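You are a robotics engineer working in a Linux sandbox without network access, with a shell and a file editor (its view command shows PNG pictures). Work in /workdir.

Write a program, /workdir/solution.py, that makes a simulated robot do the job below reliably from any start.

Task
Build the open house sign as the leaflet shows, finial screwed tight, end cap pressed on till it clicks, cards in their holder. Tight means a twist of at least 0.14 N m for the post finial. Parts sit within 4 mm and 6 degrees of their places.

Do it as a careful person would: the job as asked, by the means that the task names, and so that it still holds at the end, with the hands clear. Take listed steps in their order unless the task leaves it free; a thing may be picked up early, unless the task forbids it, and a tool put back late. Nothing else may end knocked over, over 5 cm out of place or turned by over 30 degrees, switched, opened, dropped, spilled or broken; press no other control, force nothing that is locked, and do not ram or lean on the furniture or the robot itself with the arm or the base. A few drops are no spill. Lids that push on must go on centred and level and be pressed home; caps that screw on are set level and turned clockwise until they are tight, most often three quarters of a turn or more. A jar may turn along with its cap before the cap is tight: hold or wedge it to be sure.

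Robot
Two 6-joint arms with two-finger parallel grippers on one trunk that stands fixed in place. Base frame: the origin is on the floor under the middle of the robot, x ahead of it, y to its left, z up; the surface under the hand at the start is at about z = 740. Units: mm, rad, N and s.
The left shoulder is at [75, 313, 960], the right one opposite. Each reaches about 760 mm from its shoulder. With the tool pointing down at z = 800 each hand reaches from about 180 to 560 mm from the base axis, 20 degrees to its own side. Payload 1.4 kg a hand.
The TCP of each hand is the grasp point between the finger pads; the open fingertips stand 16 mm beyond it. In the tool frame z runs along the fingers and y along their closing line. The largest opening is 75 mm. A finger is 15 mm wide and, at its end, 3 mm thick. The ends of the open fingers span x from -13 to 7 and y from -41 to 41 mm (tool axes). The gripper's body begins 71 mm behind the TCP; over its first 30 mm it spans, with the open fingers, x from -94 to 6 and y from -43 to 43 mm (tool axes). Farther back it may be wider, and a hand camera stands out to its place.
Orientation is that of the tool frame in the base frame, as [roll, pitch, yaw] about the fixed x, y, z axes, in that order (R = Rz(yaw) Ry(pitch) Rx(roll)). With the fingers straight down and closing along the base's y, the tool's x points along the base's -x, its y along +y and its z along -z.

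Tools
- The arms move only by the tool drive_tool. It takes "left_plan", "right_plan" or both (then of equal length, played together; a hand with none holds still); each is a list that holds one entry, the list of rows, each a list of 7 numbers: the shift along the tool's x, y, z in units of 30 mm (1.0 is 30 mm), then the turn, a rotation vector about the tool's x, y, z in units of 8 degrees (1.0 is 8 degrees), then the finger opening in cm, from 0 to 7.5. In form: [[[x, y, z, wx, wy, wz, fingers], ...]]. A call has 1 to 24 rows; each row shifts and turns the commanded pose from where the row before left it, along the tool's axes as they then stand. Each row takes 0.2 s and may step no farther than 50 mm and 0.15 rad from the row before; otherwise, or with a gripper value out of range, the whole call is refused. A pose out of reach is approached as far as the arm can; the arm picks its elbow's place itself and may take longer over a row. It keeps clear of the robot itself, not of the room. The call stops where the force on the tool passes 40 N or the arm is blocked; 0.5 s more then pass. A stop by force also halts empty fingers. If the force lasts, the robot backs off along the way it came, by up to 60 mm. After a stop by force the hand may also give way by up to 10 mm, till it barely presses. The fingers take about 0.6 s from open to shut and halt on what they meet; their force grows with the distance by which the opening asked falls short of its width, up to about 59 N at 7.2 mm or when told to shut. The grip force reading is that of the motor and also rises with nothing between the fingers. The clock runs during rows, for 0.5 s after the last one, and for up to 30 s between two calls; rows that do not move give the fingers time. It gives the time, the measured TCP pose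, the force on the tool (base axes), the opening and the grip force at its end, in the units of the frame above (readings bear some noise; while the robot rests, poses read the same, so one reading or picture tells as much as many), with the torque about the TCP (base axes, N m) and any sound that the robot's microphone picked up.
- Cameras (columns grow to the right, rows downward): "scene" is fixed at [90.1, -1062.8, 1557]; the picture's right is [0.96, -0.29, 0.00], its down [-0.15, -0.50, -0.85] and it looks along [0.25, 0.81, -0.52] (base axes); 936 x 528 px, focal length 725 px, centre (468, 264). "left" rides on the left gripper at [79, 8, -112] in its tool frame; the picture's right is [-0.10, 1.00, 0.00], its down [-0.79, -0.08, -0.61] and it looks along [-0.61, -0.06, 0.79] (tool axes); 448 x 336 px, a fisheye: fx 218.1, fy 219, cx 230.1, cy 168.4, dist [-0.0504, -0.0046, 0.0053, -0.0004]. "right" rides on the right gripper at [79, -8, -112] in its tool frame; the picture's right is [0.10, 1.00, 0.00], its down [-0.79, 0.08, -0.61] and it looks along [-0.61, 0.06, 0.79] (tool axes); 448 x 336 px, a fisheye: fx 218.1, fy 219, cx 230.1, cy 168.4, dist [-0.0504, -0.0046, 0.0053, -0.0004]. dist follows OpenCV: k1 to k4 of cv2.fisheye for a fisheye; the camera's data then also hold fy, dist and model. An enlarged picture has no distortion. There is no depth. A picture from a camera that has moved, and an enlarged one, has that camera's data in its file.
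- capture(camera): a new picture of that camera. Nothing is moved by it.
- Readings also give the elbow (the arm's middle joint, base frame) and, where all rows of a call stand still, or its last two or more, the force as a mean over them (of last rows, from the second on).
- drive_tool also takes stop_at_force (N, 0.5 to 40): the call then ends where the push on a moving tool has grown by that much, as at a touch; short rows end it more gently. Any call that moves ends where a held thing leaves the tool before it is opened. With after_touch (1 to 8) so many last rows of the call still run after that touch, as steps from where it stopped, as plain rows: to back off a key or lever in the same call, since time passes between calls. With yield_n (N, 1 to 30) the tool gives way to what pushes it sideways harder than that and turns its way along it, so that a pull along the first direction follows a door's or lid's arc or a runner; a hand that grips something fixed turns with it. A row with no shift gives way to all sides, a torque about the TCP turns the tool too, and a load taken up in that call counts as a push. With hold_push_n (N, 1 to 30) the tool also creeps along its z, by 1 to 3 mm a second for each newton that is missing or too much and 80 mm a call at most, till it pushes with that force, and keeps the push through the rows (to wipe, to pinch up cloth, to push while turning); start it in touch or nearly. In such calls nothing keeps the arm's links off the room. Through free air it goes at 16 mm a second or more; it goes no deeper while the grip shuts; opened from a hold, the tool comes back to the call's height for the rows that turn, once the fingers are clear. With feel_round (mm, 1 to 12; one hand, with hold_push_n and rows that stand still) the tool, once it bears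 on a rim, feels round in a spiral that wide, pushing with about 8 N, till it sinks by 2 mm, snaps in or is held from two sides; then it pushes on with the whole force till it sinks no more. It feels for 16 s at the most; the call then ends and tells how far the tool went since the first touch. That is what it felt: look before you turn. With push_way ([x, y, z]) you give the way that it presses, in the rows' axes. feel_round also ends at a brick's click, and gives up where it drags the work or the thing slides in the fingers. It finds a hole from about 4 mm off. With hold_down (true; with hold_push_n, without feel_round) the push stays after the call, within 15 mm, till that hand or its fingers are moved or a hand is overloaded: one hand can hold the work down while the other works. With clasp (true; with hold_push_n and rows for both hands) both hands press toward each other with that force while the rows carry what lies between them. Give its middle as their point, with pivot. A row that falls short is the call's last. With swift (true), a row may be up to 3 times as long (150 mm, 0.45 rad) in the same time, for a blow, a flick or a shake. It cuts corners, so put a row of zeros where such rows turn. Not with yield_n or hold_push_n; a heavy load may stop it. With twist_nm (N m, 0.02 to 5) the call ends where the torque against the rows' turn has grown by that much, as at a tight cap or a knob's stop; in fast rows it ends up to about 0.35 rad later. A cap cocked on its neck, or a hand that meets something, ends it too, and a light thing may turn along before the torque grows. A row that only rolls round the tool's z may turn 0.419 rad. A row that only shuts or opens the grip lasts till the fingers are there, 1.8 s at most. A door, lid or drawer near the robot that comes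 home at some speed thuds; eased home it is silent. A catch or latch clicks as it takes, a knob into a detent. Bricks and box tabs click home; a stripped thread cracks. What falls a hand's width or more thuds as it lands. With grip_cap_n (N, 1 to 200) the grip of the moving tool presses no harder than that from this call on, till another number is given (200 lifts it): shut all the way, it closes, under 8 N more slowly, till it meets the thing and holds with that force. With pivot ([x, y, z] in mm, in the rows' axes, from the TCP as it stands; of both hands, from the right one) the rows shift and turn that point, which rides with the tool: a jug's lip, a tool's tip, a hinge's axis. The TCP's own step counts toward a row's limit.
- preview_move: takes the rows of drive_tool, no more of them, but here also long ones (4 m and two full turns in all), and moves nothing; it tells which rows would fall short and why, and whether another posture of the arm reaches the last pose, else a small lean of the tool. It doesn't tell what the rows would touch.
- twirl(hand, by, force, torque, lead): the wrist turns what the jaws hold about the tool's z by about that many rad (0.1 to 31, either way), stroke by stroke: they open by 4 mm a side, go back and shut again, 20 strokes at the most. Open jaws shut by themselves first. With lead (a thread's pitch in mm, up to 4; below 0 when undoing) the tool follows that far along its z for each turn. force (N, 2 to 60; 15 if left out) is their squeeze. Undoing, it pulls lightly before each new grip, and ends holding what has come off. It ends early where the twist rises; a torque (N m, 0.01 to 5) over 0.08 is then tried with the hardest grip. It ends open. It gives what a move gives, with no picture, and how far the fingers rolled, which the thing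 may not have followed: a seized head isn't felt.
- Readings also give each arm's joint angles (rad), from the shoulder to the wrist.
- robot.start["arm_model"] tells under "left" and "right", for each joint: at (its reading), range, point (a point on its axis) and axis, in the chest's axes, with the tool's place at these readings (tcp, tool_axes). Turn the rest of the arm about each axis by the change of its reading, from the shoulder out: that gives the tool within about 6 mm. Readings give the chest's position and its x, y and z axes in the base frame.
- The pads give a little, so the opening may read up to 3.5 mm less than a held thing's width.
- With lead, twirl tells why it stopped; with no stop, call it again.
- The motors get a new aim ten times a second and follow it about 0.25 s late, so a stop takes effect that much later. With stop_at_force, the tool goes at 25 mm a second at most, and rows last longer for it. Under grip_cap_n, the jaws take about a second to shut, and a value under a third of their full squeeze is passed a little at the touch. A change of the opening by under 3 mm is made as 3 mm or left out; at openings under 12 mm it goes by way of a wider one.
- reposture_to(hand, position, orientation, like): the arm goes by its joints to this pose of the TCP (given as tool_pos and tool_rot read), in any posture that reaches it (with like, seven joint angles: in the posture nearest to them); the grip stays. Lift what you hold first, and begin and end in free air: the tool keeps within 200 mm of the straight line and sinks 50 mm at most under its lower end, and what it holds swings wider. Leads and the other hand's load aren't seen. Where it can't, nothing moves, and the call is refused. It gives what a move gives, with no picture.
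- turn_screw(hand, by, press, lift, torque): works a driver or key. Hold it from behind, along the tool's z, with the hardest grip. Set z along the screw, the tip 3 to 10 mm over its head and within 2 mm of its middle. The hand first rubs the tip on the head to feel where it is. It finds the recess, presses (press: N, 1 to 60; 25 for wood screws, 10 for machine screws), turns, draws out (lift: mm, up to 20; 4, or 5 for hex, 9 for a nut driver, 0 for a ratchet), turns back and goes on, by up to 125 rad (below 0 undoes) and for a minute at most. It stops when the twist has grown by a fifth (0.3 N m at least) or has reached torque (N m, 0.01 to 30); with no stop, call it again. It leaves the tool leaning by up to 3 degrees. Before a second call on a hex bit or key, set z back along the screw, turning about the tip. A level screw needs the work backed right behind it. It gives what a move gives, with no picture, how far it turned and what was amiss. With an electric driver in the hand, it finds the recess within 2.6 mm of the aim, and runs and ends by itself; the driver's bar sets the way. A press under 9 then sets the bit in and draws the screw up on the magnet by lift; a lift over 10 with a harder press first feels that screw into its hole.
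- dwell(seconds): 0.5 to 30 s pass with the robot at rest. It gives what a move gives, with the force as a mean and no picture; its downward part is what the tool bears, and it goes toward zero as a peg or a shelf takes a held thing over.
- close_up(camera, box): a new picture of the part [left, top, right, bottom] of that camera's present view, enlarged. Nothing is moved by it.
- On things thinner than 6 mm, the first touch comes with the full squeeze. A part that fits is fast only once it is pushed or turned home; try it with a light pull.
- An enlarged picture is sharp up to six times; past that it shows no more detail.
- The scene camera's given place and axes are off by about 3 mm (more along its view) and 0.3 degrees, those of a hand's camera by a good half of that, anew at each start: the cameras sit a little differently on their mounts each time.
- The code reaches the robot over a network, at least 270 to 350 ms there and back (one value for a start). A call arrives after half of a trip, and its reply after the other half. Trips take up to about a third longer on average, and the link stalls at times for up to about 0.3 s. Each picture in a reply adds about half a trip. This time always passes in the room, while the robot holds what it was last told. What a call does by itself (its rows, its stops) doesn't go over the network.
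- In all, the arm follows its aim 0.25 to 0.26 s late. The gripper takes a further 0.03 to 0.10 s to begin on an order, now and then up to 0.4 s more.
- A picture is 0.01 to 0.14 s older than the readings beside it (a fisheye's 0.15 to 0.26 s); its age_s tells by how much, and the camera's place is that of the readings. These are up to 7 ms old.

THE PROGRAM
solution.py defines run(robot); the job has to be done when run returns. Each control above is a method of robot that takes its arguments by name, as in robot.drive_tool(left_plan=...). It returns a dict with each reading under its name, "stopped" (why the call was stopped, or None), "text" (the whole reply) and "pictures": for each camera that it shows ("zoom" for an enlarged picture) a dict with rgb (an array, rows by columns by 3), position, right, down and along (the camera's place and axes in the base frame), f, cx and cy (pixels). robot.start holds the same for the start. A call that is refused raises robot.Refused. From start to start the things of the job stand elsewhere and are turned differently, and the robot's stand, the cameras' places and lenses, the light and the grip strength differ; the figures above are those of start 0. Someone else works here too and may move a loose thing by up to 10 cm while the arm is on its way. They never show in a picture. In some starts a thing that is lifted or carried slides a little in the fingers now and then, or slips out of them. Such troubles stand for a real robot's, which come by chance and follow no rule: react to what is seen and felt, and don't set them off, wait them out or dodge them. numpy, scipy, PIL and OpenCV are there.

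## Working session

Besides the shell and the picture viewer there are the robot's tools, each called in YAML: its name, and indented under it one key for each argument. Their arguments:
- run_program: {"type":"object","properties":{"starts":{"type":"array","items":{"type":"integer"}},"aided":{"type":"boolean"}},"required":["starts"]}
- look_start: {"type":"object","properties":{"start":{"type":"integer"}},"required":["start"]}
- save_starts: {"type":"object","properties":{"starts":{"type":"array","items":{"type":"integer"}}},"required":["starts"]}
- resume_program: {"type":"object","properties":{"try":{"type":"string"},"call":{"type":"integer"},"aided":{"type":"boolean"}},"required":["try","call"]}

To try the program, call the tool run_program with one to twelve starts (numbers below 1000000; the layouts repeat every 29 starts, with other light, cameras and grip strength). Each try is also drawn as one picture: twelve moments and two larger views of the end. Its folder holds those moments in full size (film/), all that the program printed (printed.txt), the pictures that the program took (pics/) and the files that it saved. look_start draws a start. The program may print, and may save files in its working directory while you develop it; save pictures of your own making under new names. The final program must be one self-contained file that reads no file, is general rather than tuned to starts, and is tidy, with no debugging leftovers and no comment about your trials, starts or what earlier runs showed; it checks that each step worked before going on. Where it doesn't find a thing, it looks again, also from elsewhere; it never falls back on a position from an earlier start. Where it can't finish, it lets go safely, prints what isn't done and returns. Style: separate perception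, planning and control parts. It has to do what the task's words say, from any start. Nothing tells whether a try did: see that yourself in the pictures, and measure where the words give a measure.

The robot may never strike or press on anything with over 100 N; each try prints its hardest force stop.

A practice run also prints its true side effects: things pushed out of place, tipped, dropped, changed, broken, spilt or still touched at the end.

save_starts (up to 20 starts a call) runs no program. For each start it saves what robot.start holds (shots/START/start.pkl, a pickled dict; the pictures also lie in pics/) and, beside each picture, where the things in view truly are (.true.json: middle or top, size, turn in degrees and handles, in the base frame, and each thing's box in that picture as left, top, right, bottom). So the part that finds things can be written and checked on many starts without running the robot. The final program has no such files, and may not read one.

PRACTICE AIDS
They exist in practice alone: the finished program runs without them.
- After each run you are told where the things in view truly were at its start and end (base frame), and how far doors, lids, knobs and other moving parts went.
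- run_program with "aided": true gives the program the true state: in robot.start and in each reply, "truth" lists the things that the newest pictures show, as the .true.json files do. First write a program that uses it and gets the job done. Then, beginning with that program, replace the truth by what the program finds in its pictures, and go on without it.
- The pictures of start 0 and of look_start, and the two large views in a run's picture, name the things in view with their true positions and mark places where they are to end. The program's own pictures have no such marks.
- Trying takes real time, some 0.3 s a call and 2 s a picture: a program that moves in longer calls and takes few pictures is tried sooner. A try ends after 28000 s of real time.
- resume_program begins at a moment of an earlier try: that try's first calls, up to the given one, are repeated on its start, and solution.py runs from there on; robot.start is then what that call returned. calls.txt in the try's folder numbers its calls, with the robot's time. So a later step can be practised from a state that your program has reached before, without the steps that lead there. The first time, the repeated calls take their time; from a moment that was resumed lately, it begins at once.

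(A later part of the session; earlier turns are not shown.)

```bash
cd /workdir && cat src/60_hands.py; cat exp/cp.py; cat go.sh tr.sh w.sh ms.sh mocks.sh
```

```text
# ======================================================================================
# Control: moving the arms
# ======================================================================================

class Trouble(Exception):
    """A step did not go as it should; the text says how."""


class Hands:
    """Drives the soft arms by joint angles, making up for their friction and droop from the readings."""

    FRICTION = np.array([0.8, 3.2, 1.5, 6.5, 6.5, 7.5]) / 1000  # how far each joint trails its aim

    def __init__(self, robot, belief):
        self.robot, self.belief, self.reply = robot, belief, robot.start
        self.drawn = {side: Kinematics(side, robot.start) for side in SIDES}
        self.aim, self.opening = dict(belief.q), dict.fromkeys(SIDES, WIDEST)
        self.droop = {side: np.zeros(6) for side in SIDES}
        self.clicked = False  # something has been heard to click home, and not to come off since
        self.thudded = False  # something has been heard to fall

    def call(self, control, **arguments):
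        try:
            self.reply = control(**arguments)
        except self.robot.Refused as refusal:
            raise Trouble(f"a move was refused: {refusal}") from None
        heard = " ".join(re.findall("heard: .*", self.reply["text"]))
        for sound in re.findall("click|snap|pop", heard):
            self.clicked = sound != "pop"
        self.thudded |= "thud" in heard
        self.belief.read(self.reply)

    def renew_aim(self, side):
        """Commands the present pose outright, so that the aim from which rows count is known."""
        self.aim[side] = self.within_limits(side, self.belief.q[side] + self.droop[side])
        tool = self.drawn[side].tool(self.aim[side])
        self.call(self.robot.reposture_to, hand=side, position=tool[:3, 3].tolist(),
                  orientation=Rotation.from_matrix(tool[:3, :3]).as_euler("xyz").tolist(),
                  like=list(map(float, self.reply[f"{side}_joint angles"])))

    def within_limits(self, side, q):
        return np.clip(q, self.drawn[side].low + (0.01, 0.01, -0.05, 0.01, 0.01, 0.01), self.drawn[side].high - 0.01)

    def drive(self, aims, pace=1.0, **options):
        """Leads each named hand through its joint aims, in rows of at most pace times the longest allowed.

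        A move with a twist stop may end early; the reason is then given back.
        """
        tracks = {side: np.vstack([self.aim[side], self.within_limits(side, np.array(q))]) for side, q in aims.items()}
        knots = np.arange(len(next(iter(tracks.values()))), dtype=float)

        def rows_at(side, times):
            tools = self.drawn[side].tool(np.stack([np.interp(times, knots, q) for q in tracks[side].T], 1))
            steps = inv(tools[:-1]) @ tools[1:]
            return np.c_[steps[:, :3, 3] / 30, rotvec(steps[:, :3, :3]) / (8 * DEG),
                         np.full(len(steps), self.opening[side] / 10)]

        fine = np.linspace(0, knots[-1], 8 * len(knots) - 7)
        sizes = np.max([np.maximum(norm(rows[:, :3]) / 1.45, norm(rows[:, 3:6]) / 0.95)
                        for rows in (rows_at(side, fine) for side in tracks)], 0)
        counts = np.maximum(np.ceil(8 * sizes.reshape(-1, 8).max(1) / pace), 1)
        times = np.concatenate([[0], *(k + np.arange(1, count + 1) / count for k, count in enumerate(counts))])
        for first in range(0, len(times) - 1, 24):
            plans = {f"{side}_plan": [rows_at(side, times[first:first + 25]).tolist()] for side in tracks}
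            self.call(self.robot.drive_tool, **plans, **options)
            if why := self.reply["stopped"]:
                for side in tracks:
                    self.renew_aim(side)
                if "twist_nm" in options and "passed its limit" not in why:
                    return why
                raise Trouble(f"a move was stopped: {why}")
        self.aim.update({side: track[-1] for side, track in tracks.items()})
        return ""

    def joints_for(self, side, tools):
        q, room = self.belief.arms[side].solve(tools @ inv(self.belief.local[side]))
        if np.min(room) < -0.12:
            raise Trouble(f"the {side} hand can't reach that far")
        return q

    def lead(self, side, step):
        """How far the aim must lie beyond the joints while they make a step."""
        return self.droop[side] + np.clip(step, -self.FRICTION, self.FRICTION)

    def go(self, side, waypoints, pace=1.0, learning=0.4):
        """Goes through joint waypoints in free air, and learns the droop from where it arrives."""
        aims = waypoints + self.lead(side, np.diff([self.belief.q[side], *waypoints], axis=0))
        self.drive({side: [*aims, aims[-1]]}, pace)
        if self.lags(side) and norm(self.reply[f"{side}_contact_force"]) < 12:
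            self.renew_aim(side)
            self.drive({side: [aims[-1]] * 2}, 0.3)
        self.check_free(side)
        self.droop[side] = np.clip(self.droop[side] + learning * (waypoints[-1] - self.belief.q[side]), -0.03, 0.03)

    def lags(self, side):
        lag = difference(*self.drawn[side].tool([self.aim[side] - self.droop[side], self.belief.q[side]]))
        lag[2] -= np.clip(lag[2], 0, 6)  # an outstretched arm sags
        if norm(lag[:3]) > 7 or norm(lag[3:]) > 3 * DEG: trace("LAG", lag / (1, 1, 1, DEG, DEG, DEG), self.belief.q[side], self.reply[f"{side}_contact_force"])
        return norm(lag[:3]) > 11 or norm(lag[3:]) > 4 * DEG

    def check_free(self, side):
        """Gives way at once if something has held the hand back."""
        if self.lags(side):
            self.relax(side)
            raise Trouble(f"the {side} hand met something")

    def relax(self, *sides):
        self.drive({side: np.linspace(self.aim[side], self.belief.q[side] + self.droop[side], 4)[1:] for side in sides})

    def reach(self, side, tool, step=12.0):
        """Goes straight to a true tool pose."""
        start = self.belief[side]
        count = int(norm(difference(tool, start) * (1, 1, 1, 150, 150, 150)) / step) + 1
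        self.go(side, self.joints_for(side, np.array([between(start, tool, k / count) for k in range(1, count + 1)])))

    def bends(self, side, point):
        """How far the aims must lie beyond the joints for each newton (along x, y and z) pressed with at a point."""
        return (self.belief.arms[side].jacobian(self.belief.q[side], point)[:3] / Kinematics.STIFFNESS).T

    def grip(self, side, opening, force=200):
        self.opening[side] = float(np.clip(opening, 0, WIDEST))
        self.drive({side: [self.aim[side]] * 3}, grip_cap_n=force)
        return self.belief.gap[side]


class Glide:
    """Leads a hand, or the part in it, along a straight way, on which pose_at gives its pose for each depth.

    While the joints keep turning the same way their lag stays the same, so that one of its points,
    the nose, can be steered finely by small shifts of the aim.
    """

    CATCH = 2.5  # a leading corner is set about this deep into the mouth

    def __init__(self, hands, side, name, pose_at, nose=(0, 0, 0)):
        self.hands, self.belief, self.side, self.name, self.pose_at = hands, hands.belief, side, name, pose_at
        self.nose, self.askew, self.bias, self.steps = np.array(nose, float), pose(), np.zeros(6), 0
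        self.part, self.asked = PARTS.get(name), self.depth

    @property
    def way(self):
        return (self.pose_at(1) - self.pose_at(0))[:3, 3]

    @property
    def point(self):
        return apply(self.belief[self.name], self.nose)

    def miss(self, depth):
        return self.point - apply(self.pose_at(depth) @ self.askew, self.nose)

    @property
    def depth(self):
        return self.miss(0) @ self.way

    @property
    def aside(self):
        return norm(self.miss(self.depth))

    def joints(self, depth, askew):
        wanted = self.pose_at(depth) @ askew
        wanted = shifted(turned(wanted, self.bias[3:], apply(wanted, self.nose)), self.bias[:3])
        return self.hands.joints_for(self.side, wanted @ self.belief.relative(self.side, self.name)[0])

    def aims(self, depths):
        ahead = np.where(np.diff([self.asked, *depths]) < 0, -10, 10)
        here, there = (np.array([self.joints(depth, self.askew) for depth in each]) for each in (depths, depths + ahead))
        self.asked = depths[-1]
        return here + self.hands.lead(self.side, there - here)

    def stations(self, depth, step):
        return np.linspace(self.asked, depth, int(abs(depth - self.asked) / step) + 3)[1:]

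    def steer_to(self, depth):
        """Goes on through free air, and learns from where the nose arrives."""
        self.hands.drive({self.side: self.aims(self.stations(depth, 8))})
        self.hands.check_free(self.side)
        turn = difference(self.belief[self.name], self.pose_at(depth) @ self.askew)[3:]
        trace("steer", depth, self.miss(depth), turn / DEG)
        self.steps += 1
        self.bias -= max(0.7 - 0.1 * self.steps, 0.4) * np.r_[self.miss(depth), turn * (norm(turn) > 0.8 * DEG)]
        if norm(self.bias[:3]) > 14:
            self.relax()
            raise Trouble(f"something holds the {self.side} hand off its way")

    def home_in(self, depth, within, tries=4):
        for _ in range(tries):
            self.steer_to(depth)
            if self.aside < within:
                break

    def sideways(self, out, mm, newtons, twist=0.0):
        """A change of the aims that makes a nose slide over a face, by a distance and against a drag, and turn on it."""
        jacobian = self.belief.arms[self.side].jacobian(self.belief.q[self.side], self.point)
        give, sink = self.compliance @ out, self.compliance @ self.way
        shift = mm * out + newtons * (give - sink * (give @ self.way) / (sink @ self.way))
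        return np.linalg.solve(jacobian, np.r_[shift, twist * self.way])

    def push(self, newtons):
        return self.hands.bends(self.side, self.point) @ self.way * newtons

    @property
    def compliance(self):
        return self.belief.arms[self.side].compliance(self.belief.q[self.side], self.point)

    def press_to(self, depth, force=0.0, wiggle=0.0):
        """Goes on in touch and ends pushing with a force; a wiggle circles and twists about the way meanwhile."""
        aims = self.aims(np.r_[np.linspace(self.asked, depth, 15)[1:] if wiggle else self.stations(depth, 3), depth])
        count, out = len(aims), unit(np.cross(self.way, (1, 2, 3)))
        aims += np.minimum(np.arange(1, count + 1) / 3, 1)[:, None] * self.push(force)
        twist = 0 if self.part is None or self.part.round else 0.5 / norm(self.part.corner)
        for k in range(1, count - 1) if wiggle else ():
            size = wiggle * min(k / (count - 6), 1)
            aims[k] += self.sideways(rot(self.way * k * 1.2) @ out, size, 0.3 * size, twist * np.sin(0.75 * (count - 1 - k)))
        self.hands.drive({self.side: aims})
        trace("press", depth, force, wiggle, "->", self.depth, self.miss(self.depth), difference(self.belief[self.name], self.pose_at(depth))[3:] / DEG, self.hands.reply[f"{self.side}_contact_force"])
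        return self.depth

    def corners(self):
        """The corners of the nose, first those in which a shove also bears it down."""
        bearing, reach = np.linalg.solve(self.compliance, self.way) @ self.pose_at(0)[:3, :3], np.array(self.part.corner)
        return sorted(np.unique(corners(-reach, reach), axis=0), key=lambda corner: -self.inset(corner) @ bearing)

    def inset(self, corner):
        return np.sign(-corner if self.part.hollow else corner) * self.part.inset

    def leaning(self, corner):
        """The part's own motion by which a corner of its nose leads and points into the mouth."""
        slopes = np.clip(self.CATCH / np.maximum(2 * np.abs(corner) - self.part.inset, 1), 3.5 * DEG, 14 * DEG)
        tilt = np.cross(np.sign(corner) * slopes, self.way @ self.pose_at(0)[:3, :3])
        return shifted(turned(pose(), tilt, self.nose + corner), -self.inset(corner))

    def line_up(self, depth, askew):
        self.asked, self.askew = depth, askew
        self.hands.go(self.side, [self.joints(depth, askew)], pace=0.3, learning=0)

    def edge_in(self, corner, depth):
        """Sets the leading corner in, slides it into the mouth's corner, rights the part there and goes on to a depth."""
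        home, push = shifted(self.askew, self.inset(corner)), self.push(1)
        half = turned(pose(), rotvec(home[:3, :3]) / 2, self.nose + corner)
        shove = self.sideways(self.pose_at(0)[:3, :3] @ np.sign(self.inset(corner)), 2.3, 0.6)
        stages = ((1.5, self.askew, 0, 0, 3), (2.5, self.askew, 0, 0.7, 2), (2.5, home, 1, 0.9, 7), (5, half, 1, 1.5, 4),
                  (6, pose(), 0.5, 1.5, 4), (depth, pose(), 0, 2, 3))
        aims, last = [self.hands.aim[self.side]], self.joints(self.asked, self.askew)
        for self.asked, self.askew, aside, ahead, rows in stages:
            q = self.joints(self.asked, self.askew) + aside * shove
            aims += list(np.linspace(aims[-1], q + self.hands.lead(self.side, 3 * (q - last)) + ahead * push, rows + 1)[1:])
            last = q
        self.hands.drive({self.side: aims[1:]})
        trace("edge", corner, "->", self.depth, self.miss(self.depth))

    def back_to(self, depth):
        self.relax()
        self.hands.drive({self.side: self.aims(self.stations(depth, 4))})

    def relax(self):
        self.asked = self.depth
        self.hands.relax(self.side)


import sys,pickle,glob,re,os; sys.path.insert(0,'/workdir')
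import solution as S
from solution import *
class R0:
    class Refused(Exception): pass
def load(run,call):
    return restore(Worker,R0(),f'/workdir/runs/{run}/cp_{call}.pkl')
import json
from PIL import Image
def pic(run,call):
    calls=[int(l.split()[0]) for l in open(f'/workdir/runs/{run}/calls.txt') if 'capture' in l or 'close_up' in l]
    fs=sorted(glob.glob(f'/workdir/runs/{run}/pics/*.png'),key=lambda f:int(os.path.basename(f).split('_')[0]))
    f=fs[len(fs)-len(calls)+calls.index(call)]
    return {**json.load(open(f[:-3]+'json')),'rgb':np.array(Image.open(f).convert('RGB'))}
def show(B,views,names,out='/workdir/v/a.png',sc=.6):
    cv2.imwrite(out,cv2.resize(np.hstack([overlay(B,v,names) for v in views])[...,::-1],None,fx=sc,fy=sc,interpolation=cv2.INTER_AREA))
def views_at(w,run,call,cams):
    return [w.eyes.view_of(c,Picture(pic(run,call+k),np.median(w.eyes.tones[c],0))) for k,c in enumerate(cams)]
def last_views(w,run,call):
    kinds={int(l.split()[0]):l.split()[3] for l in open(f'/workdir/runs/{run}/calls.txt') if l.split()[0].isdigit()}
    out=[]
    while kinds[call] in('capture','close_up'):
        d=pic(run,call); c=min(('scene',*SIDES),key=lambda c:norm(w.belief[c+' camera'][:3,3]-d['position']))
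        out.insert(0,w.eyes.view_of(c,Picture(d,np.median(w.eyes.tones[c],0)))); call-=1
    return out
def pose_arms(w,run,calls):
    """sets the joints from whole pictures: calls={side:call}"""
    st=S.DEV['start']
    for side,c in calls.items():
        arm=Kinematics(side,st); mount=inv(arm.tool(arm.angles(st[f'{side}_joint angles'])))@camera_pose(st['pictures'][side])
        w.belief.q[side]=arm.solve(camera_pose(pic(run,c))@inv(mount))[0]; w.belief.gap[side]=75; w.belief.put(side,pose(),spread(1.5,.4),side+' arm')
    w.belief.follow_joints()
def case(run,n):
    w=load(run,min(int(f.split('_')[-1][:-4]) for f in glob.glob(f'/workdir/runs/{run}/cp_*')))
    name,b,vs=pickle.load(open(f'/workdir/runs/{run}/case_{n}.pkl','rb')); views=[]
    for s,f in b.pop('arms').items(): w.belief.arms[s].flaws=f
    vars(w.belief).update(b)
    for c,d in vs:
        p=Picture.__new__(Picture); vars(p).update(d,rgb=cv2.imdecode(d['rgb'],1).astype('f4')); views.append(w.eyes.view_of(c.split()[0],p))
    return w,name,views
#!/bin/bash
# go.sh [checkpoint] [todo...]
cd /workdir; cp=${1:-}; shift
{ [ -n "$cp" ] && [ "$cp" != - ] && echo "CP='/workdir/runs/$cp.pkl'" || echo "CP=None"; [ -n "$1" ] && echo "TODO='$*'.split()" || echo "TODO=STEPS"; } > exp/cfg.py
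./mk.sh exp/cfg.py exp/r1.py
#!/bin/bash
# tr.sh run [pattern]   (exact run name, else prefix; env F first field, W width, T tail, A/B = awk from/to patterns)
p=/workdir/runs/${1%/}; if [ -d $p ]; then ds=$p; else ds=$(ls -dv $p*); fi
for d in $ds; do [ "$ds" != $p ] && echo "== ${d##*_}"
awk -v a="${A:-.}" -v b="${B:-^$}" '$0~a{f=1} f{print} f&&$0~b{exit}' $d/trace.txt | grep -E "${2:-.}" | cut -d' ' -f${F:-3}- | sed -E 's/([0-9]\.[0-9])[0-9]/\1/g; s/ +/ /g; s/\[ /[/g; s/ \]/]/g; s/-?\b0\.0?([] ])/0\1/g' | cut -c1-${W:-150} | tail -${T:-100000}; done 2>&1 | head -${H:-120}
#!/bin/bash
# w.sh run from to [regex]: the trace between two call numbers
awk -v a=$2 -v b=$3 '$1>=a&&$1<=b' /workdir/runs/$1/trace.txt | grep -E "${4:-.}" | grep -v checkpoint | cut -d' ' -f1,3- | sed -E "s/([0-9]\.[0-9])[0-9]/\1/g; s/ +/ /g; s/\[ /[/g; s/ \]/]/g; s/-?\b0\.0?([] ])/0\1/g; s/moved //; s/install make_move //; s/fit#/#/; s/ 0.0mm 0.0deg//; s/[',]//g" | cut -c1-${W:-110} | head -${H:-40}
#!/bin/bash
# ms.sh prefix: one line per try with its troubles
for d in $(ls -dv /workdir/runs/$1*); do echo "${d##*/} $(tail -1 $d/trace.txt | cut -d' ' -f2) $(grep -c PLACED $d/trace.txt) $(grep -E 'END|TROUBLE' $d/trace.txt | cut -d' ' -f3- | sed -E 's/TROUBLE (the )?//; s/no way is found to bring the (.*) to its place/NOWAY \1/; s/a move was stopped.*(left the tool).*/DROP/; s/a move was stopped.*(limit).*/FORCE/' | uniq -c | sed -E 's/^ *1 //; s/^ *//' | tr '\n' '|' | cut -c1-${W:-230})"; done
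#!/bin/bash
# mocks.sh layouts...   (uses a private copy of the build)
cd /workdir; mkdir -p /tmp/mk; { cat src/*.py dev.py; echo "CP=None;TODO=STEPS;ATTEMPTS=${AT:-2}"; cat exp/r1.py; } > /tmp/mk/solution.py
printf '%s\n' "$@" | OMP_NUM_THREADS=1 OPENBLAS_NUM_THREADS=1 SOL=/tmp/mk xargs -P2 -I{} sh -c "python3 exp/mock.py {} $PARTS > /tmp/mk/{}.log 2>&1"
```

```bash
cd /workdir && cat src/35_belief.py; cat dev.py; cat final.py; cat exp/r1.py
```

```text
# ======================================================================================
# Perception: what is known of where things are
# ======================================================================================

class Belief:
    """A tree of frames with one covariance of all their errors, each a twist in the frame's own axes."""

    def __init__(self):
        self.local, self.parent, self.slots = {}, {}, {}
        self.covariance = np.zeros((0, 0))

    def enter(self, name, covariance):
        """Gives a name errors that are independent of all others."""
        if name not in self.slots:
            self.slots[name] = slice(len(self.covariance), len(self.covariance) + len(covariance))
            self.covariance = np.pad(self.covariance, (0, len(covariance)))
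        slot = self.slots[name]
        self.covariance[slot, :] = self.covariance[:, slot] = 0
        self.loosen(name, covariance)

    def loosen(self, name, covariance):
        self.covariance[self.slots[name], self.slots[name]] += covariance

    def fade(self, name, kept, covariance):
        """Keeps a share of a frame's errors and renews the rest, so that its doubt tends toward a covariance."""
        self.covariance[self.slots[name], :] *= kept
        self.covariance[:, self.slots[name]] *= kept
        self.loosen(name, (1 - kept ** 2) * covariance)

    def put(self, name, frame, covariance, parent=None):
        self.local[name], self.parent[name] = frame, parent
        self.enter(name, covariance)

    def forget(self, name):
        for each in [each for each in self.local if self.hangs_on(each, name)]:
            del self.local[each], self.parent[each]

    def locate(self, name):
        """A frame's pose in the room, and its twist for each error."""
        if name is None:
            return pose(), np.zeros((6, len(self.covariance)))
        above, twist = self.locate(self.parent[name])
        twist = adjoint(inv(self.local[name])) @ twist
        twist[:, self.slots[name]] += np.eye(6)
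        return above @ self.local[name], twist

    def __getitem__(self, name):
        return self.locate(name)[0]

    def relative(self, name, to):
        (frame, twist), (origin, origin_twist) = self.locate(name), self.locate(to)
        return inv(origin) @ frame, twist - adjoint(inv(frame) @ origin) @ origin_twist

    def hangs_on(self, name, root):
        return name == root or (name in self.parent and self.hangs_on(self.parent[name], root))

    def hang(self, name, parent):
        """From now on the frame moves with another parent."""
        frame, twist = self.relative(name, parent)
        change = np.eye(len(self.covariance))
        change[self.slots[name]] = twist
        self.local[name], self.parent[name], self.covariance = frame, parent, change @ self.covariance @ change.T

    def reframe(self, name, like):
        """Describes a symmetric part by that one of its equal poses which is most like a given pose."""
        wanted = inv(self[name]) @ like
        turn = max(PARTS[name].turns, key=lambda each: (each * wanted).sum())
        change = np.eye(len(self.covariance))
        change[self.slots[name], self.slots[name]] = adjoint(inv(turn))
        self.local[name], self.covariance = self.local[name] @ turn, change @ self.covariance @ change.T

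    def poses(self):
        return {name: self[name] for name in self.local if name in PARTS}

    def corrected(self, errors=None):
        """A copy with errors put right."""
        out = copy.deepcopy(self)
        if errors is not None:
            out.correct(errors)
        return out

    def correct(self, errors):
        for name in self.local:
            self.local[name] = self.local[name] @ screw(errors[self.slots[name]])

    def adopt(self, other):
        self.__dict__.update(other.__dict__)


class RobotBelief(Belief):
    """A belief that also holds the hands, whose poses follow from the joints, and the cameras."""

    FLAWS = np.r_[np.array([0, 0.4, 0, 0, 0, 0]) * DEG, 0, 0, -1.6, np.array([0, -1, 0, 0.04, 0.04, 0.45, 0.95]) * DEG]
    FLAW_DOUBTS = np.r_[np.array([0.8, 0.8, 0.6, 2.2, 2, 5]) * DEG, 7, 6, 2.5,
                        np.array([0.2, 0.5, 0.1, 0.03, 0.03, 0.25, 0.4]) * DEG]
    HAND_DOUBT = spread(0.8, 0.18)

    def __init__(self, start):
        super().__init__()
        self.arms = {side: Kinematics(side, start) for side in SIDES}
        self.q, self.gap, self.wrists = {}, {}, {}
        self.put("scene camera", camera_pose(start["pictures"]["scene"]), spread((3, 3, 6), 0.3))
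        for side, arm in self.arms.items():
            self.q[side] = arm.angles(start[f"{side}_joint angles"])
            mount = inv(arm.tool(self.q[side])) @ camera_pose(start["pictures"][side])
            arm.flaws = self.FLAWS.copy()
            self.enter(f"{side} arm", np.diag(self.FLAW_DOUBTS ** 2))
            self.put(side, pose(), self.HAND_DOUBT, f"{side} arm")
            self.put(f"{side} camera", mount, spread(1.5, 0.2), side)
        self.read(start)

    def read(self, reply):
        """Takes in new readings. What the arm's model leaves unexplained changes as the arm moves."""
        for side, arm in self.arms.items():
            q = arm.angles(reply[f"{side}_joint angles"])
            moved = np.abs(q - self.q[side]).max()
            if moved > 0:
                kept = 0.85 * np.exp(-moved / 0.3)
                self.doubt_arm(side, 0.04 * np.sqrt(min(moved, 1)))
                self.fade(side, kept, self.HAND_DOUBT)
                self.local[side] = screw(kept * unscrew(self.local[side]))
            self.q[side], self.gap[side] = q, reply[f"{side}_finger_gap"]
        self.follow_joints()

    def doubt_arm(self, side, share):
        self.fade(f"{side} arm", np.sqrt(1 - share ** 2), np.diag(self.FLAW_DOUBTS ** 2))

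    def follow_joints(self):
        for side, arm in self.arms.items():
            tool = arm.tool(self.q[side])
            joints = np.kron(np.eye(2), tool[:3, :3].T) @ arm.jacobian(self.q[side])
            sags = (joints * arm.loads(self.q[side]))[:, 1:5]
            self.wrists[f"{side} arm"] = tool, np.hstack([joints, adjoint(inv(tool) @ arm.foot()), sags])

    def locate(self, name):
        if name not in self.wrists:
            return super().locate(name)
        twist = np.zeros((6, len(self.covariance)))
        tool, twist[:, self.slots[name]] = self.wrists[name]
        return tool, twist

    def correct(self, errors):
        super().correct(errors)
        for side, arm in self.arms.items():
            arm.flaws = arm.flaws + errors[self.slots[f"{side} arm"]]
        self.follow_joints()

    def bodies(self, side, boom=True):
        return self.arms[side].bodies(self.q[side], self.gap[side], boom)

    def load(self, side):
        """The part in a hand and its pose there."""
        return next(((name, self.local[name]) for name in PARTS if self.parent.get(name) == side), None)


@dataclass
class View:
    """A picture, the name of its camera's frame, and the robot's bodies as placed in that frame."""

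    picture: Picture
    camera: str
    robot: list

    def things(self, belief, poses, *left_out):
        back = inv(belief[self.camera])
        return self.robot + [(shape, back @ frame) for shape, frame in surroundings(poses, *left_out)]


@dataclass
class Sighting:
    """A belief fitted to pictures."""

    belief: Belief
    expected: float = 0.0  # how many edge points were to be seen
    found: float = 0.0     # the share of them that was found
    weakest: float = 0.0   # the least such share among the edges that fix any one motion of the first part
    painted: float = 1.0   # the share of that part's surface that has its colour, where this was looked at

    @property
    def merit(self):
        return min(self.found, 0.2 + self.weakest, 0.2 + self.painted) * (self.expected >= 15)


def surroundings(poses, *left_out):
    return [TABLE, STAND] + [(PARTS[name].shape, frame) for name, frame in poses.items() if name not in left_out]


def paint_share(belief, views, name):
    """The share of a part's visible surface whose colour no other paint explains much better than its own."""
    part, votes = PARTS[name], []
    for view in views:
        frame, picture = inv(belief[view.camera]) @ belief[name], view.picture
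        rays = unit(apply(frame, part.shape.middle + 0.8 * (part_skin(name) - part.shape.middle)))
        far, paints = cast([(part.shape, frame)], rays)
        free = (far < cast(view.things(belief, belief.poses(), name), rays)[0]) & (paints == part.paint)
        if (free := free & picture.shows(picture.project(rays))).any():
            likeness = picture.likeness(picture.colours(picture.project(rays[free, None])), np.arange(ANY))
            votes += list(likeness[:, part.paint] > 0.75 * likeness.max(1))
    return np.mean(votes or 1)


def mark_evidence(belief, views, name, twin=np.eye(4)):
    """From -1 to 1: whether a part's print and openings show where they should, were it turned by a motion."""
    votes, at = [], belief[name] @ twin
    for view, (low, high) in itertools.product(views, MARKS[name]):
        frame = inv(belief[view.camera]) @ at
        grid = apply(frame, np.stack(np.meshgrid(*(np.arange(a, b + 1, 2.5) for a, b in zip(low, high))), -1).squeeze())
        pixels, spots = view.picture.project(grid), grid.reshape(-1, 3)
        free = cast(view.things(belief, {**belief.poses(), name: at}), unit(spots))[0] > norm(spots) - 1
        free = ndimage.binary_erosion(free.reshape(grid.shape[:2]) & view.picture.shows(pixels), np.ones((3, 3)), border_value=1)
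        if free.mean() > 0.45 and abs(unit(spots[0]) @ frame[:3, :3] @ np.equal(low, high)) > 0.3:
            shades = np.where(free, tone(view.picture.colours(pixels))[..., 2], np.nan)
            busy = sum(np.nanvar(np.append(np.diff(shades, axis=axis), 0)) for axis in (0, 1)) / 0.09 ** 2
            votes.append(min((busy - 1) / (busy + 1), 1 if free.all() else 0.4))
    return np.mean(votes or 0)


def fit(belief, views, names, most=160):
    """Fits the edges of parts to pictures, correcting all that their places there depend on."""
    errors = np.zeros(len(belief.covariance))
    for attempt in range(3):
        now, probes, twists, owners = belief.corrected(errors), [], [], []
        poses = now.poses()
        for view, name in itertools.product(views, names):
            frame, twist = now.relative(name, view.camera)
            doubt = twist @ belief.covariance @ twist.T / (30 if attempt else 1)
            each = Probes(view.picture, PARTS[name].shape, frame, view.things(now, poses, name), doubt, most)
            if each.count:
                probes, twists, owners = probes + [each], twists + [twist], owners + [name]
        if not probes:
            return Sighting(belief)
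        match = Match(probes, twists)
        step = match.best_errors(belief.covariance, errors, searching=not attempt) - errors
        errors += step
        if np.abs(match.gain @ step).max() < 2:
            break
    support, after = match.pull(match.gain @ step)[0], belief.corrected(errors)
    information = (match.gain.T * support * match.weights) @ match.gain
    covariance = np.linalg.solve(np.eye(len(errors)) + belief.covariance @ information, belief.covariance)
    after.covariance = (covariance + covariance.T) / 2
    bearing = np.vstack([each.bearing * (name == names[0]) for each, name in zip(probes, owners)])
    found, expected = ((bearing.T * share * match.worth) @ bearing + prior * np.eye(6) for share, prior in ((support, 1), (1, 2)))
    weakest = np.linalg.eigvals(np.linalg.solve(expected, found)).real.min()
    return Sighting(after, match.worth.sum(), support @ match.worth / match.worth.sum(), weakest)


# ---- development only
import pickle, time, os, traceback
np.set_printoptions(precision=2, suppress=True, linewidth=200)
LIMIT = 5400
DEV = dict(log=None, n=0, calls=0, pics=0, t0=time.time(), truth={}, robot=None)
def trace(*a):
    if DEV['log'] is None: DEV['log'] = open('trace.txt', 'w')
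    print('%d %.0fs' % (DEV['calls'], time.time() - DEV['t0']), *[round(float(x), 2) if isinstance(x, (float, np.floating)) else x for x in a], file=DEV['log'], flush=True)
def overlay(belief, view, names):
    im = np.ascontiguousarray(view.picture.rgb.astype('u1')); poses = belief.poses()
    for n in names:
        p = Probes(view.picture, PARTS[n].shape, belief.relative(n, view.camera)[0], view.things(belief, poses, n), spread(0, 0), 260)
        if p.count:
            for u, v in zip(p.pixels, Match([p], [np.eye(6)]).pull(np.zeros(p.count))[0]):
                cv2.circle(im, tuple(int(x) for x in u * 16), 10, (0, 255, 0) if v > .35 else (255, 0, 255), -1, cv2.LINE_AA, 4)
    if im.shape[1] > 448: im = cv2.resize(im[:, 204:732], (448, 448), interpolation=cv2.INTER_AREA)
    return np.pad(im, ((0, 448 - len(im)), (0, 0), (0, 0)))
def trace_fit(belief, s, views, names):
    if not views or DEV.get('quiet'): return
    DEV['n'] += 1; n = names[0]; c = views[0].camera; m = PARTS[n].shape.middle
    a, b = belief.relative(n, c)[0], s.belief.relative(n, c)[0]
    trace('fit#%d' % DEV['n'], n + '+' * (len(names) - 1), 'n%d f%d w%d%s moved %.1fmm %.1fdeg' % (s.expected, 100 * s.found, 100 * s.weakest, ' p%d' % (100 * s.painted) * (s.painted is not Sighting.painted), norm(apply(a, m) - apply(b, m)), norm(difference(a, b)[3:]) / DEG))
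    caller = [f.name for f in traceback.extract_stack()]
    if 'near_pinch' in caller and 'search_hand' not in caller and (s.merit < .36 and DEV['n'] < 500 or DEV['n'] % 23 == 0): keep_case(belief, views, n)
    if (n != 'base' or s.found < .45) and ('search_hand' not in caller or s.merit > .36) and DEV['n'] < 900:
        show = set(names) | {k for k in s.belief.poses() if k == 'base' or s.belief.parent[k] in PARTS}
        cv2.imwrite('f%03d.jpg' % DEV['n'], np.hstack([overlay(s.belief, v, show) for v in views])[..., ::-1])
def keep_case(belief, views, n):
    b = dict(vars(belief)); b['arms'] = {s: a.flaws for s, a in b['arms'].items()}
    pickle.dump((n, b, [(v.camera, {**vars(v.picture), 'rgb': cv2.imencode('.jpg', v.picture.rgb.astype('u1'), [1, 97])[1]}) for v in views]), open('case_%d.pkl' % DEV['n'], 'wb'))
def checkpoint(w, tag):
    keep = {k: v for k, v in vars(w).items() if k not in ('belief', 'eyes', 'hands', 'last_hold')}
    b = dict(vars(w.belief)); b['arms'] = {s: a.flaws for s, a in b['arms'].items()}
    pickle.dump((keep, b, w.eyes.tones, {k: getattr(w.hands, k) for k in ('aim', 'opening', 'droop')}, None), open('cp_%d.pkl' % DEV['calls'], 'wb'))
    if not DEV.get('kept'): DEV['kept'] = 1; pickle.dump({**DEV['start']}, open('start.pkl', 'wb'))
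    trace('checkpoint', tag)
def restore(cls, robot, path):
    keep, b, tones, h, start = pickle.load(open(path, 'rb')); robot.start = DEV['start'] = start or pickle.load(open(os.path.dirname(path) + '/start.pkl', 'rb'))
    w = cls(robot); vars(w).update(keep); w.eyes.tones = tones; vars(w.hands).update(h)
    for s, f in b.pop('arms').items(): w.belief.arms[s].flaws = f
    vars(w.belief).update(b); DEV['calls'] = int(path.split('_')[-1][:-4]); return w
NAMES = {'sign base': 'base', 'sign parts rack': 'rack', 'sign post': 'post', 'sign arm': 'arm', 'brass locking peg': 'peg', 'hanging sign panel': 'panel', 'rider strip': 'rider', 'card holder': 'holder', 'sales card pack': 'cards', 'arm end cap': 'cap', 'post finial': 'finial', 'sign leaflet': 'leaflet'}
def true_pose(t):
    n = NAMES[t['name']]; T = pose(np.r_[t['centre'][:2], 0], rot(Z * t['yaw'] * DEG)) @ resting(n, PARTS[n].rests[0])
    if n in ('panel', 'rider'): T[2, 3] = t['foot_top_z'][0]
    return T
def off_truth(n, at):
    if n not in DEV['truth']: return ''
    T = true_pose(DEV['truth'][n]); m = PARTS[n].shape.middle
    return 'off %.0fmm %.0fdeg' % (norm(apply(at, m) - DEV['truth'][n]['centre']), min(norm(difference(at @ u, T)[3:]) for u in PARTS[n].turns) / DEG)
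def sign_truth():
    t = DEV['truth']; out = []
    if 'base' not in t: return ''
    x = rot(Z * t['base']['yaw'] * DEG)[:, 0]
    for a, b, d in (('post', 'base', -85), ('arm', 'post', 85), ('panel', 'arm', 15.2), ('rider', 'arm', 16.5)):
        if a in t and b in t and norm(np.subtract(t[a]['centre'], t[b]['centre'])[:2] - d * x[:2]) < 60: out.append('%s%+.1f' % (a[:2], np.subtract(t[a]['centre'], t[b]['centre']) @ x - d) + ('z%d' % t[a]['centre'][2] if a == 'rider' else ''))
    return 'true ' + ' '.join(out)
class Spy:
    def __init__(s, robot): s.r = robot; s.start = DEV['start'] = robot.start; s.Refused = robot.Refused; s.note(robot.start)
    def note(s, r):
        for t in r.get('truth', []):
            if t['name'] in NAMES: DEV['truth'][NAMES[t['name']]] = t
    def __getattr__(s, name):
        def f(**k):
            if time.time() - DEV['t0'] > LIMIT: raise SystemExit('time limit')
            try: r = getattr(s.r, name)(**k)
            except s.Refused as e: trace('REFUSED', name, e); raise
            DEV['calls'] += 1; s.note(r)
            if 'chest axes' in r['text']:
                extra = r['text'].split('chest axes')[-1].split('\n')[1:]
                if extra: trace('TEXT', name, ' | '.join(extra)[:330])
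            return r
        return f
"""Builds the final solution.py from src/, without the development lines."""
import glob,re,ast,sys
s=''.join(open(f).read().rstrip('\n')+'\n\n\n' for f in sorted(glob.glob('/workdir/src/*.py'))).rstrip('\n')+'\n'
s=''.join(l for l in s.splitlines(True) if not re.search(r'^\s*(trace|trace_fit|checkpoint)\(|: trace\(|DEV\.',l))
ast.parse(s)
assert not re.search(r'trace|checkpoint|truth|DEV',s)
open(sys.argv[1] if len(sys.argv)>1 else '/workdir/solution.py','w').write(s)
print(len(s.splitlines()),'lines; longest',max(map(len,s.splitlines())))
def begin(robot):
    w=Worker(Spy(robot))
    for h in SIDES: w.hands.renew_aim(h)
    for h in SIDES: w.park(h)
    w.survey(SOUGHT,3)
    return w
def layout(robot):
    import json,glob
    for k in range(29):
        for f in glob.glob(f'/workdir/shots/{k}/pics/*scene.true.json'):
            d=json.load(open(f)); d=d if isinstance(d,list) else d['things']
            if sum(t['centre']==u['centre'] for t in d for u in robot.start.get('truth',[]) if t['name']==u['name'] and t['name'] in NAMES)>5: return k
def drop_test(w,names):
    """Drops parts on purpose, to see whether they are found and taken again."""
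    B=w.belief; rnd=np.random.default_rng(DEV['layout'])
    for n in names:
        def drop(n):
            while not B.parent[n]: w.make_move(n,functools.partial(w.routes,n))
            h=B.parent[n]
            for _ in range(300):
                spot=apply(B['base'],(rnd.uniform(-20,130),rnd.uniform(-110,-30),rnd.uniform(70,110)+(n=='panel')*40))
                T=turned(B[n],rnd.normal(size=3)*.5); T=shifted(T,spot-apply(T,PARTS[n].shape.middle))
                q,room=B.arms[h].solve(T@inv(B.local[n]))
                if room>.1 and Space(w.obstacles(h)).of_arm(B.arms[h],q[None],WIDEST,B.load(h))[0]>8: break
            w.travel(h,q); trace('DROP',n); w.hands.grip(h,60); B.forget(n)
        def fetch(n):
            trace('FOUND',n,B[n][2],DEV['truth'][n]['foot_top_z'])
            while not B.parent[n]: w.make_move(n,functools.partial(w.routes,n))
            w.lay_down(B.parent[n])
        w.attempt(drop,n); trace('FETCHED',n,w.attempt(fetch,n) or w.attempt(fetch,n))
def run(robot):
    k=DEV['layout']=layout(robot); todo=TODO if ':' not in ' '.join(TODO) else STEPS
    for t in ' '.join(TODO).split('/'):
        if ':' in t and str(k) in t.split(':')[0].split(): todo=t.split(':')[1].split()
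    try:
        if todo[0]=='drop': return drop_test(begin(robot),todo[1:])
        w=restore(Worker,Spy(robot),CP) if CP else Worker(Spy(robot))
        DEV['todo']=todo; CP or w.begin(); w.build(); w.stand_down()
        w.eyes.whole('scene'); trace('END undone',[n for n in todo if not w.is_done(n)],sign_truth())
    except (Trouble,SystemExit) as e: trace('END',repr(e)); print(repr(e))
    except Exception as e: trace('END CRASH',repr(e),[(f.name,f.lineno) for f in traceback.extract_tb(e.__traceback__)[::-1][:6]])
```

```bash
cd /workdir && grep -n -i "rack" src/15_parts.py; W=140 H=40 ./w.sh 048_start58 0 60 'rack|panel|rider|UNSURE|SURVEY'; ls runs/048_start58 | grep -E 'cp_|case' | head
```

```text
33:    footing: float = 0.0       # it first stands in the rack, this far above the table
49:    rack = Shape().block((-80, -65, 0), (80, 65, 18), TAN, 1, [((-70.4, -53.2, 4), (21.3, -38.3, 18))])
50:    rack.hole((57.5, -30, 18), Z, 4.5)
77:        "rack": Part(rack, TAN, 1),
130:RACK_SLOTS = {"panel": pose((0, 41.5, 4)), "rider": pose((-26, 0, 8))}
14 #4 rack n139 f58 w40
14 FIND rack 0 0.5 off 5mm 180deg
16 #6 panel n294 f6 w3 1.4mm 1.8deg
18 #7 panel n144 f6 w4 p7 1.2mm 0.7deg
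18 #8 panel n147 f6 w4 p6 2.3mm 2.2deg
18 #9 panel n151 f4 w3 p7 1.2mm 1.0deg
18 #10 panel n145 f6 w4 p3 1.1mm 0.3deg
18 #11 panel n173 f7 w5 p11 2.9mm 3.5deg
20 #12 panel n205 f7 w3 p93
22 #13 panel n210 f7 w3 p0
24 #14 panel n210 f7 w4 p0
26 #15 panel n197 f5 w3 p87
27 #16 panel n122 f12 w6 p0
28 #17 panel n84 f16 w8 p55
28 FIND panel 0 0.1 off 837mm 76deg
28 FIND panel 14 0.1 off 837mm 76deg
30 #18 rider n258 f32 w7 0.2mm 0.4deg
32 #19 rider n217 f34 w8 p46 0.8mm 0.7deg
32 #20 rider n206 f40 w8 p44 1.0mm 4.4deg
32 #21 rider n226 f35 w9 p44 0.2mm 1.2deg
32 #22 rider n227 f36 w9 p41 1.8mm 2.2deg
32 #23 rider n229 f38 w10 p47 1.5mm 1.4deg
34 #24 rider n214 f18 w4 p9
36 #25 rider n261 f24 w6 p13
38 #26 rider n262 f23 w11 p0
40 #27 rider n176 f21 w10 p0
41 #28 rider n136 f29 w21 p0
42 #29 rider n137 f29 w22 p0
42 FIND rider 0 0.2 off 53mm 180deg
44 twins rider [71+7 71+7 70+0 71+3]
44 #30 rider n307 f70 w31 p100
46 #31 rider n239 f22 w12 p87
48 #32 rider n262 f16 w6 p88
50 #33 rider n198 f16 w9 p100
50 FIND rider 14 0.5 off 5mm 5deg
case_230.pkl
cp_1159.pkl
cp_1433.pkl
cp_1650.pkl
cp_173.pkl
cp_1853.pkl
cp_187.pkl
cp_190.pkl
cp_2055.pkl
cp_248.pkl
```

```bash
cd /workdir && sed -n 40,162p src/15_parts.py; W=140 H=16 ./w.sh 048_start58 0 14; head -20 runs/048_start58/calls.txt | cut -c1-130
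```

```text
    def turns(self):
        return pose(axes=rot(np.arange(self.symmetry)[:, None] * Z * 2 * np.pi / self.symmetry))


def make_parts():
    base = Shape().block((-130, -65, 0), (130, 65, 22), BROWN, 3, [((-109.7, -52.7, 17), (-10.3, -25.3, 22))])
    base.block((-108, 2, 18), (-62, 48, 56), WHITE, 3, [((-99.3, 10.7, 18), (-70.7, 39.3, 56))])
    base.sticker((5, -49, 22.5), (115, -31, 22.5), LABEL, Z)
    bench = Shape().solid(corners((-900, 440, 0), (900, 500, 900)), ANY).solid(corners((565, -190, 0), (900, 440, 165)), ANY)
    rack = Shape().block((-80, -65, 0), (80, 65, 18), TAN, 1, [((-70.4, -53.2, 4), (21.3, -38.3, 18))])
    rack.hole((57.5, -30, 18), Z, 4.5)
    leaflet = Shape().wedge([(x, y, z) for x in (-210, 210) for y, z in ((-97, 1), (-95, 0), (50, 265), (52, 264))], WHITE)
    leaflet.solid(np.array([(side * x, y, z) for side in (-1, 1) for x, y, z in ((208, -94, 0), (190, 45, 240), (190, 96, 0))], float), ANY)
    post = Shape().block((-14, -14, 0), (14, 14, 200), WHITE, 1.5, [((-14, -8.25, 150.2), (14, 8.25, 172.5))])
    post.rod(pose(), [(2.9, 200), (2.9, 210), (2, 211)], BRASS)
    arm = Shape().block((-56, -8, -28), (186, 8, 0), WHITE, 1, [((43, -2.85, -8), (130, 2.85, 0)),
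                                                               ((-56, -8, -28), (0, 8, -22))])
    arm.hole((-39.5, 0, 0), Z, 4.1).rod(pose((186, 0, -14), ON_END.T), [(5, 0), (5, 8.6), (3.6, 10)], BRASS)
    arm.line(np.array([-56.0, -8, -22]), np.array([-56.0, 8, -22]), -X, -Z, 1)
    for side in (-Y, Y):
        arm.line(8 * side + (-56, 0, -22), 8 * side + (0, 0, -22), side, -Z, 1)
    arm.edges = arm.edges[arm.distance(arm.edges[:, :3]) < 0.5]
    peg = Shape().rod(pose(), [(2.7, 0), (3.85, 1.3), (3.85, 26)], BRASS).rod(pose(), [(8, 26), (8, 38), (6, 40)], BRASS)
    panel = Shape().block((-65, -2.5, 0), (65, 2.5, 79), TEAL, 0.5)
    for x in (-52, 52):
        panel.block((x - 5, -12.3, 85.7), (x + 5, 12.3, 122.7), BRASS, 1, [((x - 5, -9.15, 88.8), (x + 5, 9.15, 119.7))])
        panel.solid(corners((x - 4, -2.5, 79), (x + 4, 2.5, 85.7)), BRASS)
    cap = Shape().rod(pose(), [(15, 0), (15, 11.5)], BLACK).dome((0, 0, 11.5), (15, 15, 7.5), BLACK)
    cap.edges = cap.edges[cap.edges[:, 2] < 1]
    rider = Shape().block((-42, -2.5, 0), (42, 2.5, 32), RED, 1)
    finial = Shape().rod(pose(), [(16, 0), (16, 11)], WHITE, 0.3).dome((0, 0, 27), (15, 15, 15), WHITE)
    finial.hole((0, 0, 0), -Z, 3.3)
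    holder = Shape().block((-49, -13, 0), (49, 13, 28), TAN, 1, [((-45.5, -7.5, 4), (45.5, 7.5, 28))])
    cards = Shape().block((-44.5, -6.5, 0), (44.5, 6.5, 51), WHITE, 1)
    return {
        "base": Part(base, BROWN, 1),
        "bench": Part(bench, ANY, 1),  # the wall behind the table and the counter beside it, from where the base first lies
        "rack": Part(rack, TAN, 1),
        "leaflet": Part(leaflet, ANY, 1, yaws=(-180, -45)),
        "post": Part(post, WHITE, 2, (ON_END, ON_SIDE),
                     [((0, 0, z), line, 28, abs(z - 90) / 20) for z in (25, 80, 100, 120, 140, 185) for line in (X, Y)]
                     + [((0, 0, 160), Y, 28, 3.5)],
                     "base", pose((-85, 25, 12)), -Z, 44, corner=(14, 14, 0)),
        "arm": Part(arm, WHITE, 1, (UPRIGHT, ON_SIDE, ON_SIDE.T, INVERTED),
                    [((x, 0, -14), line, width, abs(x - 55) / 30) for x in (20, 45, 70, 95, 120, 145, 170)
                     for line, width in ((Y, 16), (Z, 28))],
                    "post", pose((14, 0, 172.3)), -X, 56, [(-56, 0, -11)], (0, 8, 11)),
        "peg": Part(peg, BRASS, 24, (UPRIGHT, rot(X * 81 * DEG), INVERTED),
                    [((x, 0, 33 + abs(x) / 2), Y, 16, abs(x) / 2) for x in (-2, 0, 2)] + [((0, 0, 8), Y, 7.7, 1)],
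                    "arm", pose((-39.5, 0, -26)), -Z, 26, steady=(5, 0), spare=10),
        "panel": Part(panel, TEAL, 1, (UPRIGHT, rot(X * 83.5 * DEG), rot(-X * 83.5 * DEG)),
                      [((x, 0, z), Y, width, cost) for x in (-52, 52)
                       for z, width, cost in ((106, 24.6, 0), (68, 5, 0.6), (40, 5, 1.5), (15, 5, 2.5))]
                      + [((x, y, 104.2), Z, 37, 12) for x in (-52, 52) for y in (-11.5, 11.5)]
                      + [((x, 0, 106), X, 10, 0.5) for x in (-52, 52)] + [((0, 0, 67), Y, 5, 0)],
                      "arm", pose((86.5, 0, -119.7)), -X, 156.5, [(-57, 0, 104.2), (47, 0, 104.2)], (0, 8, 14),
                      hollow=True, steady=(), lift=1.4, yaws=(-200, -20), footing=4),
        "cap": Part(cap, BLACK, 24, (UPRIGHT, ON_SIDE, INVERTED), [((0, 0, 8), Y, 30, 0), ((0, 0, 10), Y, 30, 0.2)],
                    "arm", pose((186, 0, -14), ON_END.T), -X, 10, bite=-1),
        "rider": Part(rider, RED, 1, (UPRIGHT, ON_SIDE, ON_SIDE.T, INVERTED),
                      [((x, 0, 22), Y, 5, abs(x) / 60) for x in (-32, -16, 0, 16, 32)]
                      + [((x, y, 16), Z, 32, 2) for x in (-25, 25) for y in (-4, 4)],
                      "arm", pose((86.5, 0, -8)), -Z, 8, corner=(42, 2.5, 0), inset=(0, 2.5, 0),
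                      steady=(4,), yaws=(-200, -20), footing=8),
        "finial": Part(finial, WHITE, 24, (rot(X * 93 * DEG), UPRIGHT), [((0, 0, 9), Y, 32, 0), ((0, 0, 28), Y, 30, 2)],
                       "post", pose((0, 0, 200)), -Z, 11, steady=(1, 0), bite=1.2),
        "holder": Part(holder, TAN, 2, (UPRIGHT, ON_SIDE, INVERTED),
                       [((x, 0, 16), Y, 26, abs(x) / 60) for x in (-36, -18, 0, 18, 36)]
                       + [((x, 0, 14), Z, 28, 1) for x in (-36, 0, 36)]
                       + [((x, y, 28), Y, 5.5, 12) for x in (-20, 20) for y in (-10.25, 10.25)],
                       "base", pose((-60, -39, 17)), -Z, 5, corner=(49, 13, 0), bite=2.5),
        "cards": Part(cards, WHITE, 2, (UPRIGHT, ON_SIDE),
                      [((x, 0, 38), Y, 13, abs(x) / 60) for x in (-32, -16, 0, 16, 32)]
                      + [((x, 0, 25.5), Z, 51, 6) for x in (-25, 25)],
                      "holder", pose((0, 0, 4)), -Z, 24, corner=(44.5, 6.5, 0)),
    }


PARTS = make_parts()
# How far each part may shift and turn in its seat, in its own axes.
PLAY = {"post": spread(0.2, 0.6), "arm": spread((1, 0.2, 0.2), 0.6), "peg": spread(0.2, 1),
        "panel": spread((2.5, 2, 0.2), (1.2, 0.2, 0.6)), "cap": spread(0.1, 0.3), "rider": spread((1, 0.2, 0.2), (3, 0.3, 0.3)),
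        "finial": spread(0.1, 0.3), "holder": spread(0.4, 0.4), "cards": spread(0.6, (2, 0.3, 0.7))}
# Patches with print or an opening, which tell apart poses that have the same outline.
MARKS = {"post": [((x, -12, 146), (x, 12, 177)) for x in (-14, 14)],
         "arm": [((45, -6, 0), (128, 6, 0)), ((-47, -6, 0), (-32, 6, 0))],
         "rider": [((-35, y, 20), (35, y, 27.5)) for y in (-2.5, 2.5)],
         "holder": [((-43, -11, 28), (43, 11, 28))],
         "cards": [((-38, y, 29), (38, y, 46)) for y in (-6.5, 6.5)],
         "cap": []}
RACK_SLOTS = {"panel": pose((0, 41.5, 4)), "rider": pose((-26, 0, 8))}
TABLE = (Shape().solid(corners((-400, -1500, 0), (1500, 1500, TABLE_TOP)), GREEN), pose())


def is_same_place(name, one, other, mm, degrees):
    """Whether two poses of a part are alike at its middle, but for turns that leave it the same."""
    middle = pose(PARTS[name].shape.middle)
    return any(alike(one @ turn @ middle, other @ middle, mm, degrees) for turn in PARTS[name].turns)


def twins_of(name):
    """The motions that leave a part's bulk where it is, whatever becomes of its details."""
    part = PARTS[name]
    bulk = np.vstack(list(itertools.compress(part.shape.hulls, np.equal(part.shape.paints, part.paint))))
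    size, middle = np.ptp(bulk, axis=0), (bulk.min(0) + bulk.max(0)) / 2
    return [turned(pose(), turn.as_rotvec(), middle) for turn in Rotation.create_group("C2" if part.round else "O", "X")
            if np.abs(np.abs(turn.apply(size)) - size).max() < 3]


def cocked_poses(name):
    """Poses, in its host's frame, of a part that has tipped over to one side just after its first touch."""
    part = PARTS[name]
    at = shifted(part.seat, (3 - part.travel) * part.way)
    tilts = min(14 / part.shape.radius, 25 * DEG) * circle(4) @ rot(swing(Z, part.way)).T
    return np.array([turned(at, tilt, apply(at, part.noses[0])) for tilt in tilts])


def resting(name, rest):
    """The pose of a part that rests on the table with its middle over the origin."""
    shape = PARTS[name].shape
    return pose((TABLE_TOP - ((shape.vertices - shape.middle) @ rest[2]).min()) * Z, rest) @ pose(-shape.middle)


12 #1 base n210 f78 w65
12 FIND base 0 0.7 off 6mm 0deg
12 #2 base n14 f70 w31 34.4mm 4.9deg
12 #3 base n115 f70 w51 0.3mm 0.1deg
14 #4 rack n139 f58 w40
14 FIND rack 0 0.5 off 5mm 180deg
14 #5 leaflet n273 f88 w66
14 FIND leaflet 0 0.8 off 4mm 1deg
1 0.9 s reposture_to
2 1.9 s reposture_to
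3 4.4 s drive_tool
4 7.2 s drive_tool
5 12.4 s drive_tool
6 18.1 s drive_tool
7 19.4 s drive_tool
8 19.7 s capture
9 20.2 s capture
10 20.7 s capture
11 23.2 s close_up
12 23.7 s close_up
13 26.5 s close_up
14 27.0 s close_up
15 28.4 s close_up
16 28.8 s close_up
17 29.6 s close_up
18 30.1 s close_up
19 35.3 s close_up
20 35.9 s close_up
```

View /workdir/runs/048_start58/f004.jpg

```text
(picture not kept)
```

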